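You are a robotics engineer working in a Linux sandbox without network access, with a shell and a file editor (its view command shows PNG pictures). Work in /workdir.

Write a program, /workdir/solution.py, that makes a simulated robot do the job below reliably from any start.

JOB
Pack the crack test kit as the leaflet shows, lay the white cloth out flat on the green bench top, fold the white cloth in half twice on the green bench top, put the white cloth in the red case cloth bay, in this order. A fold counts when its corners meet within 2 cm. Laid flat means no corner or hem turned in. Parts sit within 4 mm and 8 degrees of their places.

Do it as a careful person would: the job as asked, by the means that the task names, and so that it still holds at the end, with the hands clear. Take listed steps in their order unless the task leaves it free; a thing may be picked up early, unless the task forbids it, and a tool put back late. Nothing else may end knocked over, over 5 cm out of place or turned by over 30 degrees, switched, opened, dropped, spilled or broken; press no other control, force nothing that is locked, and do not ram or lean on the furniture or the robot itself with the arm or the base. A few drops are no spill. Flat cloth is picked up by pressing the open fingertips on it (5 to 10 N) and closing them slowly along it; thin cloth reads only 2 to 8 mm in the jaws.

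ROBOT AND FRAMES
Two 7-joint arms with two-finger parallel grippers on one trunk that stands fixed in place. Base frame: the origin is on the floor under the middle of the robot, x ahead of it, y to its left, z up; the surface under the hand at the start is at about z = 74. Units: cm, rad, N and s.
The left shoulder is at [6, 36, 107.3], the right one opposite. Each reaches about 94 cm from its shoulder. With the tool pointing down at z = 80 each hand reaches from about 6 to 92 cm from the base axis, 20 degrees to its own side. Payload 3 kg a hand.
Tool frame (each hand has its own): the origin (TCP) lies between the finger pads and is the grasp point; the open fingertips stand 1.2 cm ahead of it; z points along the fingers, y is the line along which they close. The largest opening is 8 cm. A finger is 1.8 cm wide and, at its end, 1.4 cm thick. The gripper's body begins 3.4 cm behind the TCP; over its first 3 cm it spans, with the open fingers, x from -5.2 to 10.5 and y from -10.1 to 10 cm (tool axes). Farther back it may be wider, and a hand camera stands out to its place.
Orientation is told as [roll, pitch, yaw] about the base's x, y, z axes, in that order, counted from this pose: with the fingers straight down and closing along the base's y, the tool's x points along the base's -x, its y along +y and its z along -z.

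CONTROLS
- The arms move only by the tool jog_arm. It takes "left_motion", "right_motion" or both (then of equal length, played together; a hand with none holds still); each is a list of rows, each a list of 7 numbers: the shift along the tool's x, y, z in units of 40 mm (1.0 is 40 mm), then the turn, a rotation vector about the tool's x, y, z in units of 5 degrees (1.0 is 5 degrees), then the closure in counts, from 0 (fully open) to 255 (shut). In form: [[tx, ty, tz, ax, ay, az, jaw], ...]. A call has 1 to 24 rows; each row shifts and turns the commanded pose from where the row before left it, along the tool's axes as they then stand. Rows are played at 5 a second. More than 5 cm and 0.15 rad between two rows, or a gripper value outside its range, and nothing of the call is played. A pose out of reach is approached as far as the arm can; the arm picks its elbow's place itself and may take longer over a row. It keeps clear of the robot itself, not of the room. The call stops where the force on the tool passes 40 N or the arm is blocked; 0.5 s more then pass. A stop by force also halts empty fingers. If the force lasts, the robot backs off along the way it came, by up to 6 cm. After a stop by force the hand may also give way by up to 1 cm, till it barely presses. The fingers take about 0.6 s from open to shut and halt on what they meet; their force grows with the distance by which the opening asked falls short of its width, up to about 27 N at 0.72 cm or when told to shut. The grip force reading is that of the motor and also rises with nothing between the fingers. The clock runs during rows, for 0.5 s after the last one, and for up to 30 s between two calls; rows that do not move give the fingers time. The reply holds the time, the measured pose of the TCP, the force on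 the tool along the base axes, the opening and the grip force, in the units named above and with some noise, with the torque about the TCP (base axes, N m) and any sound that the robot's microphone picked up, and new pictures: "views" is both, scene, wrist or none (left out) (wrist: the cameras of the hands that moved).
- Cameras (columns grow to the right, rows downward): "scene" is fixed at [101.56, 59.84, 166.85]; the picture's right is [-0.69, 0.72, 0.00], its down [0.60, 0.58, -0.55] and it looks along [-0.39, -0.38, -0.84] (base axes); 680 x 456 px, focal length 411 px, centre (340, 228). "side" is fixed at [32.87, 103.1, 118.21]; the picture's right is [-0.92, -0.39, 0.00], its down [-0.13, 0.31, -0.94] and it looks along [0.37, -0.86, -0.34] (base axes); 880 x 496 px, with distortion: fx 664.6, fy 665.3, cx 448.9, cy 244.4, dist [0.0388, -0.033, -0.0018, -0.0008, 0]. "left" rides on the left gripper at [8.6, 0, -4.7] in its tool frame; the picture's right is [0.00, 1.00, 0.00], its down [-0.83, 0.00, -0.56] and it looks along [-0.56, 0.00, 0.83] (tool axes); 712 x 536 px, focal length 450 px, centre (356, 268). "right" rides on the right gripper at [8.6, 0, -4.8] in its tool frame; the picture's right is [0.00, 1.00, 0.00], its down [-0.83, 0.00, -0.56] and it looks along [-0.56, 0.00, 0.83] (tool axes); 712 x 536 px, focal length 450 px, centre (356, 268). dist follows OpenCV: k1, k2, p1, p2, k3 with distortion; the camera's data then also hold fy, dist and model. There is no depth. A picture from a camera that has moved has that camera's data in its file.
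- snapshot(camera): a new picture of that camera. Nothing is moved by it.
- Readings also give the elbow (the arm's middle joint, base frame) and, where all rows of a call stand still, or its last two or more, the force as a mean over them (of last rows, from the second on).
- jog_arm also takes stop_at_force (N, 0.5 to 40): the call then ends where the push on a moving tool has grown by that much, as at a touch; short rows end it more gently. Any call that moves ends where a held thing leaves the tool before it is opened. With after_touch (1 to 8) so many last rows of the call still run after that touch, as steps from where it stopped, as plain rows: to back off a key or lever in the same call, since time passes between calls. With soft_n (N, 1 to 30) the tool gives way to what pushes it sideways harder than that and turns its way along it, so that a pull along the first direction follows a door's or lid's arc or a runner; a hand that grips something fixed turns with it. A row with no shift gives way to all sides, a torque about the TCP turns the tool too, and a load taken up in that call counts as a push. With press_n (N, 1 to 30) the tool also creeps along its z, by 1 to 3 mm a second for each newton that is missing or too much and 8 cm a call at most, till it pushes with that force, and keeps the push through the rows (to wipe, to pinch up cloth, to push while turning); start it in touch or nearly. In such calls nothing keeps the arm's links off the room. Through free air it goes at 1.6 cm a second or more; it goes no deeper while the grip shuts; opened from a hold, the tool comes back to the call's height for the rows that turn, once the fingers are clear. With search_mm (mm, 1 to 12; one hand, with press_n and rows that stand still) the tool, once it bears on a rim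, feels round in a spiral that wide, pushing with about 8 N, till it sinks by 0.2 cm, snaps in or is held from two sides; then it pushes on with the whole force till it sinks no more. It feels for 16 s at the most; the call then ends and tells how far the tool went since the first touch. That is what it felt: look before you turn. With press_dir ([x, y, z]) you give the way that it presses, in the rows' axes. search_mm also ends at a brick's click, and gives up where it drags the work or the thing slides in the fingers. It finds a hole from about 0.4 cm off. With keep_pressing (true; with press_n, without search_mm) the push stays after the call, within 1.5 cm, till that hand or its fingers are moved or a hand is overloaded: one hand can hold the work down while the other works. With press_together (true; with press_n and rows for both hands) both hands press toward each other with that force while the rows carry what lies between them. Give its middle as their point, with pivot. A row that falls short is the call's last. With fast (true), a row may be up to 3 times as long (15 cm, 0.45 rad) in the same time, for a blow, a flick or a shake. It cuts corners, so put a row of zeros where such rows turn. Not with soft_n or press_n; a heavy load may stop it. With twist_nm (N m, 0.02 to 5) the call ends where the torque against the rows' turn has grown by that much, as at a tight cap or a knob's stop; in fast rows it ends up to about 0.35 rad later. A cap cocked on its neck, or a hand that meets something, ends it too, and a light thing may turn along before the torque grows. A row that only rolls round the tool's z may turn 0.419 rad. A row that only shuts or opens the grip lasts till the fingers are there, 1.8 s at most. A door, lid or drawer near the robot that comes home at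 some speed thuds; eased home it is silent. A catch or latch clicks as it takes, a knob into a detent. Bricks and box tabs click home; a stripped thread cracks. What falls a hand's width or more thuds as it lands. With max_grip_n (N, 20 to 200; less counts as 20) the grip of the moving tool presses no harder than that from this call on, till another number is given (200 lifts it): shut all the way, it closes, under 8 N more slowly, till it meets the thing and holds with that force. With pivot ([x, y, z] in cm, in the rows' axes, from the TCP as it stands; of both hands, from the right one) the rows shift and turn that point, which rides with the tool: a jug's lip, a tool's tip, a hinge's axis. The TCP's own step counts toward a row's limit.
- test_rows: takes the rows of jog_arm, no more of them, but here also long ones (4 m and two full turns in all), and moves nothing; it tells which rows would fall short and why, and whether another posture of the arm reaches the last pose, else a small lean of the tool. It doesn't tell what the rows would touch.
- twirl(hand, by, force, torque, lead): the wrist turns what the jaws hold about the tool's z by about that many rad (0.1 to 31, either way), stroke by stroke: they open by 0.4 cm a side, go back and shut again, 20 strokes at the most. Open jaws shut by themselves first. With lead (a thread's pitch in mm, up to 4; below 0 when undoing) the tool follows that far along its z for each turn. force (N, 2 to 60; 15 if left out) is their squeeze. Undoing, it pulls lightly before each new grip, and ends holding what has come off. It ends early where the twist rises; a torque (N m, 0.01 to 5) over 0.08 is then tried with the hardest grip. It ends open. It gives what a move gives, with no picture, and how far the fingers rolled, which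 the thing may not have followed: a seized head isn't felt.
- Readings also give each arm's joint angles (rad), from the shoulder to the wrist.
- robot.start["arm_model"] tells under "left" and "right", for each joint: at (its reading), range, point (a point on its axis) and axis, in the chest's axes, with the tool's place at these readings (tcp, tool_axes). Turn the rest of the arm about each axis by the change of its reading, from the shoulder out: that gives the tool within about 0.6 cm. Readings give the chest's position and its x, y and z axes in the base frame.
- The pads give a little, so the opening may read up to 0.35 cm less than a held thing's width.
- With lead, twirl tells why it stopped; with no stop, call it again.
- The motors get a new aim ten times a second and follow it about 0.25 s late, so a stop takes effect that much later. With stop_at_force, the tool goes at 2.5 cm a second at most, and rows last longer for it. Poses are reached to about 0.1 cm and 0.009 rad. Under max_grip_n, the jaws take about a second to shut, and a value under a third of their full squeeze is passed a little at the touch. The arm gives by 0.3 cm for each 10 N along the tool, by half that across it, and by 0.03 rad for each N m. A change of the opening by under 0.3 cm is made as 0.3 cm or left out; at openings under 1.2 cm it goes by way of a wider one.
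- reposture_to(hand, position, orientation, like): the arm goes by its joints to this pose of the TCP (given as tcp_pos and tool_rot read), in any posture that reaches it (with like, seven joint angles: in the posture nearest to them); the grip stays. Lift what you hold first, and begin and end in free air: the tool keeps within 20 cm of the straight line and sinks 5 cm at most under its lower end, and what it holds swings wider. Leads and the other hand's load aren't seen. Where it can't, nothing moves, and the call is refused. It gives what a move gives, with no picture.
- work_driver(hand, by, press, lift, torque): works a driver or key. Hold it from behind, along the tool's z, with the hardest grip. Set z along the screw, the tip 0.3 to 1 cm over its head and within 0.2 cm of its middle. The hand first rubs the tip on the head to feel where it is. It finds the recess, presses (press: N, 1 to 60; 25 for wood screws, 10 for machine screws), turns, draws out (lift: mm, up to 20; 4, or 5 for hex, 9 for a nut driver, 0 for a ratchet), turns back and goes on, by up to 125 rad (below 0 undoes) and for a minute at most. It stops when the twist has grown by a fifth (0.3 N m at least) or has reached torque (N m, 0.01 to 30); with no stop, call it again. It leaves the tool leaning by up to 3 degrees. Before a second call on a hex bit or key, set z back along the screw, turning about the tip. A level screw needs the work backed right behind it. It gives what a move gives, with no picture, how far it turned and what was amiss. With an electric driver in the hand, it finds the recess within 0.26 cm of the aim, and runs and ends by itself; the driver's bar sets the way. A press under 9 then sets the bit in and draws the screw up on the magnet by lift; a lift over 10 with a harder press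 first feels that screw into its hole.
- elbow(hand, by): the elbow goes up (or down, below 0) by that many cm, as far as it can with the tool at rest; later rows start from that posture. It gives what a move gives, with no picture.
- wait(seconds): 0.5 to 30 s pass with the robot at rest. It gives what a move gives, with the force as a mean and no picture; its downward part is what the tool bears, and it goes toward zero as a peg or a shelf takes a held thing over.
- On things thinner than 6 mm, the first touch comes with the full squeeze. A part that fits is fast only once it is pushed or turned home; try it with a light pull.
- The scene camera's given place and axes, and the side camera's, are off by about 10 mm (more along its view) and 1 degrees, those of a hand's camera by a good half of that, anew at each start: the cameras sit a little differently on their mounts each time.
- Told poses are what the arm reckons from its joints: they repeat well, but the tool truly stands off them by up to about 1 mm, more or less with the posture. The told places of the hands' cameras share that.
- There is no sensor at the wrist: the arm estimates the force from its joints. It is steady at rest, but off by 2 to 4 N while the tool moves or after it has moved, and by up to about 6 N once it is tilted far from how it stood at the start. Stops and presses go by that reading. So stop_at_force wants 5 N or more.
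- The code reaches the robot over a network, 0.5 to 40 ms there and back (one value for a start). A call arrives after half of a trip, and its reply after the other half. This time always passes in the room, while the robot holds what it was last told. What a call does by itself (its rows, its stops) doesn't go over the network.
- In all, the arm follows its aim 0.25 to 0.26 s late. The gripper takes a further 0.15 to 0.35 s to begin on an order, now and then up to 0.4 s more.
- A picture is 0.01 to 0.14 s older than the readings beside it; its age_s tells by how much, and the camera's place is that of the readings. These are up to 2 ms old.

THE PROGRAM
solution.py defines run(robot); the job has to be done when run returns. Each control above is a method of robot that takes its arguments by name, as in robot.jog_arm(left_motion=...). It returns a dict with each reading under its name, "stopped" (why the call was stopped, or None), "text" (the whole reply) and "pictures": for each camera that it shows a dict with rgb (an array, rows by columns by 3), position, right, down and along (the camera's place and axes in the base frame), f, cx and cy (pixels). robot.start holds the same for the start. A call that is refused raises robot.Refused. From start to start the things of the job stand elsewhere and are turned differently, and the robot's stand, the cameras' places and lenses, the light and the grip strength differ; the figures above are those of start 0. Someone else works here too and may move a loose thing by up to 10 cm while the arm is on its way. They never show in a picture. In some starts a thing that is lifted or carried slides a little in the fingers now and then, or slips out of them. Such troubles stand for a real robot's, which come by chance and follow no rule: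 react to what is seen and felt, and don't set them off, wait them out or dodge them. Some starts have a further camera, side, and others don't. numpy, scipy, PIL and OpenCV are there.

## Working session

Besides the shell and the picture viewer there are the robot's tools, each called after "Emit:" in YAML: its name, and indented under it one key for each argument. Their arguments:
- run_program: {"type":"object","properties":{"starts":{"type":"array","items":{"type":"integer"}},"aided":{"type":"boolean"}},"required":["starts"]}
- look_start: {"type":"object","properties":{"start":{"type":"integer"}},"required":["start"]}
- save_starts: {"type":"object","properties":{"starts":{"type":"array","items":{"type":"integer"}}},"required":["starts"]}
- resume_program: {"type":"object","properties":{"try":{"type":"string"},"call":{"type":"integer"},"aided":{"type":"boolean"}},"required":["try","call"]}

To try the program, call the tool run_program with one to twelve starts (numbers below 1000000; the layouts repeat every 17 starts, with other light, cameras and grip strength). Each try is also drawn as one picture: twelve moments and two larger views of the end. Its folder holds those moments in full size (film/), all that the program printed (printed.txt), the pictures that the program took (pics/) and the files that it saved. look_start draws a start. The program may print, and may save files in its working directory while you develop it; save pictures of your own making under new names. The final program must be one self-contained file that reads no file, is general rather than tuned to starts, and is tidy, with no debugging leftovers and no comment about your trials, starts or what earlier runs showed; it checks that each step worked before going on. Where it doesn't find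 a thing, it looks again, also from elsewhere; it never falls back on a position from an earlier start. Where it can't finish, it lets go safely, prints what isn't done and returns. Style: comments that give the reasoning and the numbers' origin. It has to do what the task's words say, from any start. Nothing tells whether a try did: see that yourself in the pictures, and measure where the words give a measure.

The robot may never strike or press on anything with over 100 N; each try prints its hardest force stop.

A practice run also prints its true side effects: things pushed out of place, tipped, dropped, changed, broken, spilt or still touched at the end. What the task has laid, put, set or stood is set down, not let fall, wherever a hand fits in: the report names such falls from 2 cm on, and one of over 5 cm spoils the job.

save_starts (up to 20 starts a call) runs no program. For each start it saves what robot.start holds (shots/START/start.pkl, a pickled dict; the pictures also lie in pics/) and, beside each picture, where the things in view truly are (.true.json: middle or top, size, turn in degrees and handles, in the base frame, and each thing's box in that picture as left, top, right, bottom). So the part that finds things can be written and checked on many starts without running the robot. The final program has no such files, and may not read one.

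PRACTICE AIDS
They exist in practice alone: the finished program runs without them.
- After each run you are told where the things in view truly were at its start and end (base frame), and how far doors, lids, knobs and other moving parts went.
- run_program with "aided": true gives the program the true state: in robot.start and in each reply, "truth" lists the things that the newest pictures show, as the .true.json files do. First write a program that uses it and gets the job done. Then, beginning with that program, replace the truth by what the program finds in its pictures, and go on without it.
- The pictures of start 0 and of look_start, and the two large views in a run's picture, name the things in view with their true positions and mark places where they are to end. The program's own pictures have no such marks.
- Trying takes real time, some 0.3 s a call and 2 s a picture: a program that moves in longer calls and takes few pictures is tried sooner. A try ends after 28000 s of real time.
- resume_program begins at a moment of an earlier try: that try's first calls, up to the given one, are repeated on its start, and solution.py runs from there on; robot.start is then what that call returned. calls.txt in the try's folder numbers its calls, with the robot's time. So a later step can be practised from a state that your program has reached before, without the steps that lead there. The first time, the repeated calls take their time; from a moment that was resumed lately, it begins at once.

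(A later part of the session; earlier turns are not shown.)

```bash
cd /workdir && diff /tmp/m8_061.py dev/m8_cloth.py
```

```text
146c146
<         gaps = list(np.arange(max(arms.aim[hand].gap for hand in poses) - 0.5, 1.7, -1.0)) + [0.0, 0.0]
---
>         gaps = list(np.arange(max(arms.aim[hand].gap for hand in poses) - 0.5, 1.7, -VAR.get("speed", 1.0))) + [0.0, 0.0]
422c422
< SECOND_FOLD = Fold((1.7, 1.9), 7.85, 20, SPLAY)
---
> SECOND_FOLD = Fold((1.9, 1.7), 7.85, 20, SPLAY)
432,433c432,433
<     return (math.copysign(0.6, far - near) * np.array([left < right, left > right]) + (0.25, -0.15),
<             math.copysign(0.6, right - left) * np.array([0.5, far > near]) + VAR["bias"])
---
>     return (math.copysign(0.6, far - near) * np.array([left < right, left > right]) + (-0.3, 0.15),
>             math.copysign(0.6, left - right) * np.array([far > near, 0.5]) + (-0.5, -0.12))
494,495c494,495
<     """The strip is turned to point away from the robot, with its crease on the left, and folded as before."""
<     place, angle = folding_place(w), -math.pi / 2
---
>     """The strip is turned to point away from the robot, with its crease on the right, and folded as before."""
>     place, angle = folding_place(w), math.pi / 2
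518,522c518,521
<     arms, case, off = w.arms, w.case, VAR["off"]
<     slant = max(off / 9.25 * 0.8, 0.08)
<     way = [(-4.3 + off + (y - 11.6) * slant - 1.8 * min(1, (11.6 - y) / 14) * (off < 1), y, z) for y, z in ((-28, 78), (-20, 85), (-9, 85), (-2, 81.5), (5, 79), (11.6, 77.3))]
<     before, ahead, angle = case.xy((max(way[0][0] - off, -11.5), -38)), case.yaw + math.pi / 2, 0.0
<     for gap, inside in [(4.2, 3.4)] * 4:
---
>     arms, case = w.arms, w.case
>     way = [(-7.5, -28, 78), (-7.2, -20, 85), (-6.6, -9, 85), (-6.0, -2, 81.5), (-5.2, 5, 79), (-4.5, 11.6, 77.3)]
>     before, ahead, angle = case.xy((-8.0, -38)), case.yaw + math.pi / 2, 0.0
>     for gap, inside, force in VAR["bay"]:
531c530
<         crease = (corners[2] + corners[3]) / 2 - off * left_of(heading(angle))
---
>         crease = (corners[2] + corners[3]) / 2
533,534c532,536
<         if hover(w, sheet, grasp) and not pinch(w, grasp, 10):
<             break
---
>         if hover(w, sheet, grasp) and not pinch(w, grasp, force):
>             peek(w, "bay pinch", ["left"]); note("width", arms.width("left"), gap, force)
>             if arms.width("left") > 0.3:
>                 break
>             unpinch(w, grasp)
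538d539
<     peek(w, "bay pinch", ["left"]); note("width", arms.width("left"))
```

```bash
cd /workdir && cat dev/m6_pack.py
```

```text
# ---------------------------------------------------------------- packing

# How much wider than a part the fingers open to come down over it.
ROOM = 1.6


def rated(w, hand, kind, poses):
    """Those of the poses on a part that the arm can take up and rise from, each with its cost."""
    postures = Postures(hand, poses)
    clearance = postures.clearance([other.column for other in w.others(kind)] + w.leaflet)
    usable = (postures.spare > 0) & (Postures(hand, [q.moved(UP * 12) for q in poses]).spare > 0)
    usable &= (postures.clearance(w.case.columns) > 0.1) & (clearance > 0.3)
    return [(3 * max(0, 2 - room) ** 2 + 0.3 * abs(q.yaw - bearing_of(q.p - SHOULDER[hand])), q)
            for q, room, ok in zip(poses, clearance, usable) if ok]


def grasps(w, hand, part, tilt, gap):
    """The usable hand poses on a part, with their cost. tilt is the fingers' tilt when the part stands."""
    kind = part.kind
    # The gripper's body begins 3.4 cm behind the TCP; the part's upper rim stays 0.3 cm short of it.
    depth = min(kind.depth - 0.5 * abs(math.sin(tilt)), (3.1 - max(kind.width / 2, min(kind.half_length, 2.4)) * abs(math.sin(tilt))) / math.cos(tilt))
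    p = part.foot + part.axes[:, 2] * (kind.height - depth)
    if not part.upright:
        # A lying part is taken with the hand leaning over its top, so that a forward swing stands it up.
        yaws = math.atan2(part.axes[1, 2], part.axes[0, 2]) + 2 * math.pi * np.arange(-1, 2)
        tilt, p = max(tilt - math.pi / 2, -0.8), p + UP * max(1.75 - kind.width / 2, 0)
    elif kind.half_length:
        yaws = part.yaw + math.pi * np.arange(-2, 3)
    else:
        yaws = np.arange(-4.1, 4.1, 0.2)
    # In a pocket the fingertips stay above the foam.
    p[2] = max(p[2], part.foot[2] + part.sunk + 0.35 + FINGERTIP * math.cos(tilt) + 0.9 * abs(math.sin(tilt)))
    return rated(w, hand, kind, [Pose(p, yaw, tilt, gap=gap) for yaw in yaws])


def plan_transfer(w, hand, part, goal):
    """The cheapest (cost, pose to take the part, pose to put it at the goal), or None.
    Tilt costs, since it lowers the wrist and the camera toward the other parts."""
    best = None
    # A squat part rights itself from a small lean, so it needs less than the whole quarter turn.
    stand_up = np.arange(0.55 if part.kind.height < 5 else 0.8, 1.3, 0.1)
    for tilt in sorted(np.arange(-3, 7) * 0.15, key=abs) if part.upright else stand_up:
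        if best and 2 * abs(tilt) > best[0]:
            break
        takes, puts = grasps(w, hand, part, tilt, part.kind.width + ROOM), grasps(w, hand, goal, tilt, part.kind.width + 0.8)
        options = [(a + b + 0.3 * abs(take.yaw - put.yaw) + 2 * abs(tilt) + 0.3 * (tilt < 0), take, put) for a, take in takes for b, put in puts]
        best = min(options + ([best] if best else []), key=lambda option: option[0], default=None)
    return best


def free_spot(w, kind):
    """The part standing on bare bench beside the case, well away from the others."""
    spots = np.array([at(w.case.xy(xy), BENCH_Z) for xy in lattice(np.arange(-12, 13, 2.0), np.arange(-42, -23, 2.0))])
    around = np.vstack([circle(radius, 0, np.arange(12) * math.pi / 6)[0] for radius in (2, 4.5)])
    bare = agreement(w.overview, lambda eye: [("bench", spots[:, None] + around)])[0]
    room = np.min([column.distance(spots) for column in w.obstacles(kind.name)], axis=0)
    merit = np.minimum(room, 12) + 30 * bare - 0.15 * np.linalg.norm(spots[:, :2] - w.case.xy((-2, -30)), axis=1)
    return Part(kind, spots[merit.argmax()], np.eye(3))


def carried_along(part, before, after):
    """The part after the frame (origin, axes) that holds it has moved."""
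    turn = after[1] @ before[1].T
    return replace(part, foot=after[0] + turn @ (part.foot - before[0]), axes=turn @ part.axes, sunk=0.0)


def find_in_fingers(view, expected, gain, may_swing):
    """The held part in the picture, and its support. It may have slid down, or, taken lying, swung
    between the pads; that is believed only where the support is better by the given gain."""
    hand, fit = view.hand_pose, lambda part: part.fitted([view], (0.15, 0.15, 0.3, 0.01, 0.01, 0.03), reaches=(0.4, 0.2, 0.1))
    unmoved, support = fit(expected)
    if support < 0.85:
        guesses = [replace(expected, foot=expected.foot - UP * slide) for slide in (0.8, 1.5, 2.2, 2.9) if slide < expected.kind.depth + 1]
        guesses += [carried_along(expected, (hand.p, np.eye(3)), (hand.p, Rotation.from_rotvec(swing * hand.axes[:, 1]).as_matrix()))
                    for swing in (-0.45, -0.3, -0.15, 0.15, 0.3, 0.45) if may_swing]
        moved, its_support = max(map(fit, guesses), key=lambda found: found[1])
        if its_support > max(support + gain, FOUND) and (may_swing or np.linalg.norm((moved.foot - expected.foot)[:2]) < 0.6):
            return moved, its_support
    return unmoved, support


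def let_go(w, hand, gap):
    """Opens the fingers and draws them straight up."""
    w.arms.set_gap(hand, min(gap, 8.0))
    w.arms.move(hand, w.arms.aim[hand].moved(UP * 6), step=2)


def take(w, hand, part, grasp):
    """Takes the part, looking at it twice on the way down. Returns it as held and that view, or None."""
    arms, kind, width = w.arms, part.kind, grasp.gap - ROOM
    hover = grasp.moved(UP * 6).but(gap=8.0)
    if w.go(hand, hover):
        return None
    seen, support = part.fitted([w.look(hand)], screens=w.others(kind), reaches=(1.0, 0.5, 0.25, 0.1))
    if support < FOUND or np.linalg.norm(seen.foot - part.foot) > 1.3:
        return None
    w.parts[kind.name] = seen
    if kind.half_length or not part.upright:
        turn = seen.axes @ part.axes.T
        grasp = grasp.but(p=seen.foot + turn @ (grasp.p - part.foot), yaw=grasp.yaw + bearing_of(turn[:, 0]))
    else:
        grasp = grasp.moved(seen.foot - part.foot)
    if arms.move(hand, grasp.moved(UP * 4.5), grasp, step=1.5, stop_at_force=8):
        arms.move(hand, hover)
        return None
    again, support = seen.fitted([w.look(hand)], (0.3, 0.3, 0, 0, 0, 0), w.others(kind), (0.4, 0.2, 0.1))
    if support < 0.3 or np.linalg.norm(again.foot - seen.foot) > 0.6:
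        arms.move(hand, hover)
        return None
    arms.set_gap(hand, 0.0)
    down = arms.measured(hand)
    if abs(arms.width(hand) - width) < 0.5 and not arms.move(hand, grasp.but(gap=0.0).moved(UP * (3 + part.sunk)), step=1):
        view = w.look(hand)
        expected = carried_along(seen, (down.p, down.axes), (view.hand_pose.p, view.hand_pose.axes))
        held, support = find_in_fingers(view, expected, 0.1, not part.upright)
        if support > 0.3 and (not part.upright or np.linalg.norm(held.foot - expected.foot) < 0.7):
            return held, view
    # It is not held as it should be: it goes back down before the fingers open.
    if arms.width(hand) > 1:
        arms.move(hand, grasp.but(gap=0.0), step=0.25, stop_at_force=6)
    let_go(w, hand, width + 2.5)
    return None


def pose_for(held, hand_pose, foot, pose):
    """The pose, turned as given, that brings the held part's foot there."""
    return pose.but(p=foot - pose.axes @ hand_pose.axes.T @ (held.foot - hand_pose.p), gap=0.0)


# A pocket leaves a part 0.1 to 0.15 cm of play. Where it meets the rim, it is tried in rings around the aim.
TRIAL_OFFSETS = [np.zeros(3)] + [at(radius * heading(math.pi + 2 * math.pi * step / count), 0)
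                                 for radius, count in ((0.22, 6), (0.45, 9)) for step in sorted(range(count), key=lambda i: min(i, count - i))]


def lower_into(w, hand, held, hand_pose, goal, put):
    """Lowers the held part from above the goal. Returns whether it went in."""
    arms = w.arms
    seated = pose_for(held, hand_pose, goal.foot, put).p[2]
    # Down to the floor, or as far as the fingertips may go.
    lowest, over = max(seated - 0.3, put.p[2] - 0.1 if goal.sunk else 0.0), seated + goal.sunk + 0.5
    for offset in TRIAL_OFFSETS:
        arms.move(hand, pose_for(held, hand_pose, goal.foot + offset, put).at_height(over), step=1.2, stop_at_force=6)
        # The joints stick by about 0.1 cm, which is all the play there is, so the readings close the loop.
        for _ in range(3):
            now = arms.measured(hand)
            error = at(pose_for(held, hand_pose, goal.foot + offset, now).p - now.p, 0)
            if np.linalg.norm(error) < 0.06:
                break
            arms.move(hand, arms.aim[hand].moved(0.7 * error))
        arms.move(hand, arms.aim[hand].at_height(lowest), step=0.25, stop_at_force=6)
        # A part that has slid a little in the fingers reaches the floor early.
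        reached = arms.measured(hand).p[2]
        if not goal.sunk or reached < max(seated + 1.4, lowest + 0.25):
            return True
        over = reached + 0.6
        arms.move(hand, arms.aim[hand].at_height(over))
        if arms.width(hand) < 1:
            break
    return False


def transfer(w, hand, part, goal, grasp, put):
    """Takes the part and sets it at the goal. Returns whether it is seen there afterwards."""
    arms, kind = w.arms, part.kind
    taken = take(w, hand, part, grasp)
    if not taken:
        return False
    held, view = taken
    for _ in range(4):
        pose = view.hand_pose
        # The hand makes up for how the part leans or is turned in it.
        own = carried_along(held, (pose.p, pose.axes), (pose.p, put.axes))
        lean = math.atan2(own.axes[:2, 2] @ heading(put.yaw), own.axes[2, 2])
        put = put.but(tilt=put.tilt + lean * (abs(lean) > 0.03 and kind.height > 5),
                      yaw=put.yaw + wrap(goal.yaw - own.yaw, math.pi) * bool(kind.half_length))
        # 3 cm over the rim the pocket shows in front of the part, and a slide does no harm.
        over = pose_for(held, pose, goal.foot + UP * (goal.sunk + 3), put)
        corners = np.vstack([rectangle(max(kind.half_length, kind.radius), kind.radius, z, 3)[0] for z in (0, kind.height / 2)])
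        load = (held.foot + corners @ held.axes.T - pose.p) @ pose.axes
        stopped = w.travel(hand, over, load, without=kind.name)
        if arms.width(hand) < 1:
            let_go(w, hand, 8.0)
            return False
        if stopped:
            arms.move(hand, arms.aim[hand].moved(UP * 4))
        before, view = view, w.look(hand)
        held = carried_along(held, before.frame(), view.frame())
        seen, _ = find_in_fingers(view, held, 0.15, not part.upright)
        slipped = np.linalg.norm(seen.foot - held.foot) > 0.9
        if slipped:
            held = seen
        if stopped or slipped:
            continue
        if goal.sunk:
            case, support = w.case.fitted([view], w.others(kind) + [held])
            if support < 0.4:
                break
            if support > 0.7:
                goal = replace(goal, foot=at(case.xy(w.pockets[kind.name]), Case.FLOOR))
        if lower_into(w, hand, held, view.hand_pose, goal, put):
            let_go(w, hand, kind.width + 0.8)
            w.parts[kind.name] = goal
            return is_there(goal, [w.look(hand)], w.others(kind))
    # It does not go in, or the case is not where it was: the part is stood on the bench again.
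    spot, put = free_spot(w, kind), put.but(gap=0.0)
    w.travel(hand, pose_for(held, view.hand_pose, spot.foot + UP * 3, put), load, without=kind.name)
    lower_into(w, hand, held, view.hand_pose, spot, put)
    let_go(w, hand, kind.width + ROOM)
    w.parts[kind.name] = spot
    w.follow_case()
    return False


def plan_quarter_turn(w, brush, spot):
    """A fallen brush is too long to be taken by its ends, so it is righted by quarter turns about the pads'
    axis, the hand swinging from an eighth one way to an eighth the other: it is stood on its end, then laid
    on its bristles. It is held 1.9 cm off its middle, for the camera to clear the bench at the forward tilt.
    Returns the cheapest (cost, hand, pose to take it, pose to put it over the spot, the brush there), or None."""
    kind, (length, _, top) = brush.kind, brush.axes.T
    if abs(length[2]) > 0.7:
        ways, tilt, height = [(-top, UP)], math.pi / 4, kind.height - 1.0
    else:
        ways, tilt, height = [(length, length), (-length, -length)], -math.pi / 4, kind.half_length + 1.9
    on_side, options = abs(brush.axes[2, 1]) > 0.7, []
    middle, width = (brush.foot + top * kind.height / 2, kind.height) if on_side else (brush.foot + top * (kind.height - 1.0), kind.width)
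    # At such a tilt the fingertips' corners are 1.5 cm below the TCP.
    middle[2] += max(0.0, 1.75 - (kind.radius if on_side else 1.0)) * (tilt < 0)
    for hand in HANDS:
        takes = [Pose(middle + 1.9 * off, bearing_of(ahead) + turns * 2 * math.pi, tilt, gap=width + ROOM) for ahead, off in ways for turns in (-1, 0, 1)]
        puts = [Pose(at(spot, BENCH_Z + height), yaw, -tilt, gap=width + ROOM) for yaw in np.arange(-3.0, 3.1, 0.3)]
        for a, take in rated(w, hand, kind, takes):
            options += [(a + b + 0.3 * abs(take.yaw - put.yaw), hand, take, put, carried_along(brush, (take.p, take.axes), (put.p, put.axes)))
                        for b, put in rated(w, hand, kind, puts)]
    feasible = (option for option in sorted(options, key=lambda option: option[0]) if option[-1].upright or plan_quarter_turn(w, option[-1], spot))
    return next(feasible, None)


def turn_brush(w, brush):
    """Gives the fallen brush a quarter turn, or, where no hand can, slides it clear under the fingertips."""
    arms, kind, spot = w.arms, brush.kind, free_spot(w, brush.kind).foot
    plan = plan_quarter_turn(w, brush, spot[:2])
    if plan:
        _, hand, grasp, put, turned = plan
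        if take(w, hand, brush, grasp):
            w.travel(hand, put.moved(UP * 3).but(gap=0.0), (brush.balls - grasp.p) @ grasp.axes, without=kind.name, margin=4.0)
            arms.move(hand, put.moved(-UP * 0.3).but(gap=0.0), step=0.25, stop_at_force=6)
            let_go(w, hand, put.gap + 1)
            w.parts[kind.name] = turned
        return
    top = at(brush.column.middle, brush.column.top + FINGERTIP)
    options = [(cost, hand, pose) for hand in HANDS for cost, pose in rated(w, hand, kind, [Pose(top, yaw, gap=0.0) for yaw in np.arange(-3.0, 3.1, 0.2)])]
    if not options:
        raise Unfinished("no hand can get at the fallen brush")
    _, hand, pose = min(options, key=lambda option: option[0])
    if not w.go(hand, pose.moved(UP * 2)):
        arms.move(hand, pose.moved(-UP), step=0.25, stop_at_force=6)
        arms.move(hand, arms.aim[hand].moved(at(7 * unit((spot - top)[:2]), 0)), step=0.7, press_n=6)
        arms.move(hand, arms.aim[hand].moved(UP * 6))


def find_again(w, kind):
    """After a mishap a part may be near where it was last, in its pocket, or anywhere else."""
    last, home, others = w.parts[kind.name], w.home(kind), w.others(kind)
    for part in [last, home] if last.upright and not last.sunk else [home]:
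        views = [w.look_at("left", part.foot[:2], 36, yaw) for yaw in (-0.3, -1.5)]
        if not part.sunk:
            part = part.fitted(views, screens=others, reaches=(1.0, 0.5, 0.25, 0.1))[0]
        if is_there(part, views, others):
            w.parts[kind.name] = part
            return
    w.find_parts([part.kind for part in w.parts.values() if not part.sunk or part.kind == kind])


def pack_part(w, kind):
    for _ in range(12):
        part, goal, hand = w.parts[kind.name], w.home(kind), "left"
        if part.sunk:
            return
        if kind.half_length and not part.upright:
            turn_brush(w, part)
            find_again(w, kind)
            continue
        plan = plan_transfer(w, hand, part, goal) if part.upright else None
        if not plan or plan[0] > 5:
            # From an awkward place, or lying, it is first stood where the left hand can take it well.
            spot = free_spot(w, kind)
            relays = [(plan_transfer(w, either, part, spot), either) for either in HANDS]
            relays = [(relay[0], relay, either) for relay, either in relays if relay and (not plan or relay[0] < plan[0] - 2)]
            if relays and (not part.upright or np.linalg.norm(spot.foot - part.foot) > 4):
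                (_, plan, hand), goal = min(relays, key=lambda relay: relay[0]), spot
        if not plan:
            raise Unfinished(f"no hand can get at the {kind.name}")
        if not transfer(w, hand, part, goal, *plan[1:]):
            find_again(w, kind)
    raise Unfinished(f"the {kind.name} is not in its pocket")


def is_gone(part, view):
    """Whether the picture shows bare bench where the part should be."""
    low, high, *_ = part.kind.sections[0]
    spots = part.foot + np.outer(np.linspace(low + 0.5, high - 0.5, 5), part.axes[:, 2])
    return view.read(view.project(spots), "bench").mean() > 0.5


def pack(w):
    for _ in range(3):
        for kind in KINDS:
            loose = [part for part in w.parts.values() if not part.sunk]
            if 0 < len(loose) < len(KINDS):
                # Someone may have moved a part meanwhile.
                view = w.look_at("left", np.mean([part.foot[:2] for part in loose], axis=0), 46, -1.3)
                if any(is_gone(part, view) for part in loose):
                    w.find_parts([part.kind for part in loose])
            pack_part(w, kind)
        views = w.follow_case()
        for kind in KINDS:
            if not is_there(w.home(kind), views, w.others(kind)):
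                find_again(w, kind)
        if all(part.sunk for part in w.parts.values()):
            return
    raise Unfinished("the parts do not stay in their pockets")
```

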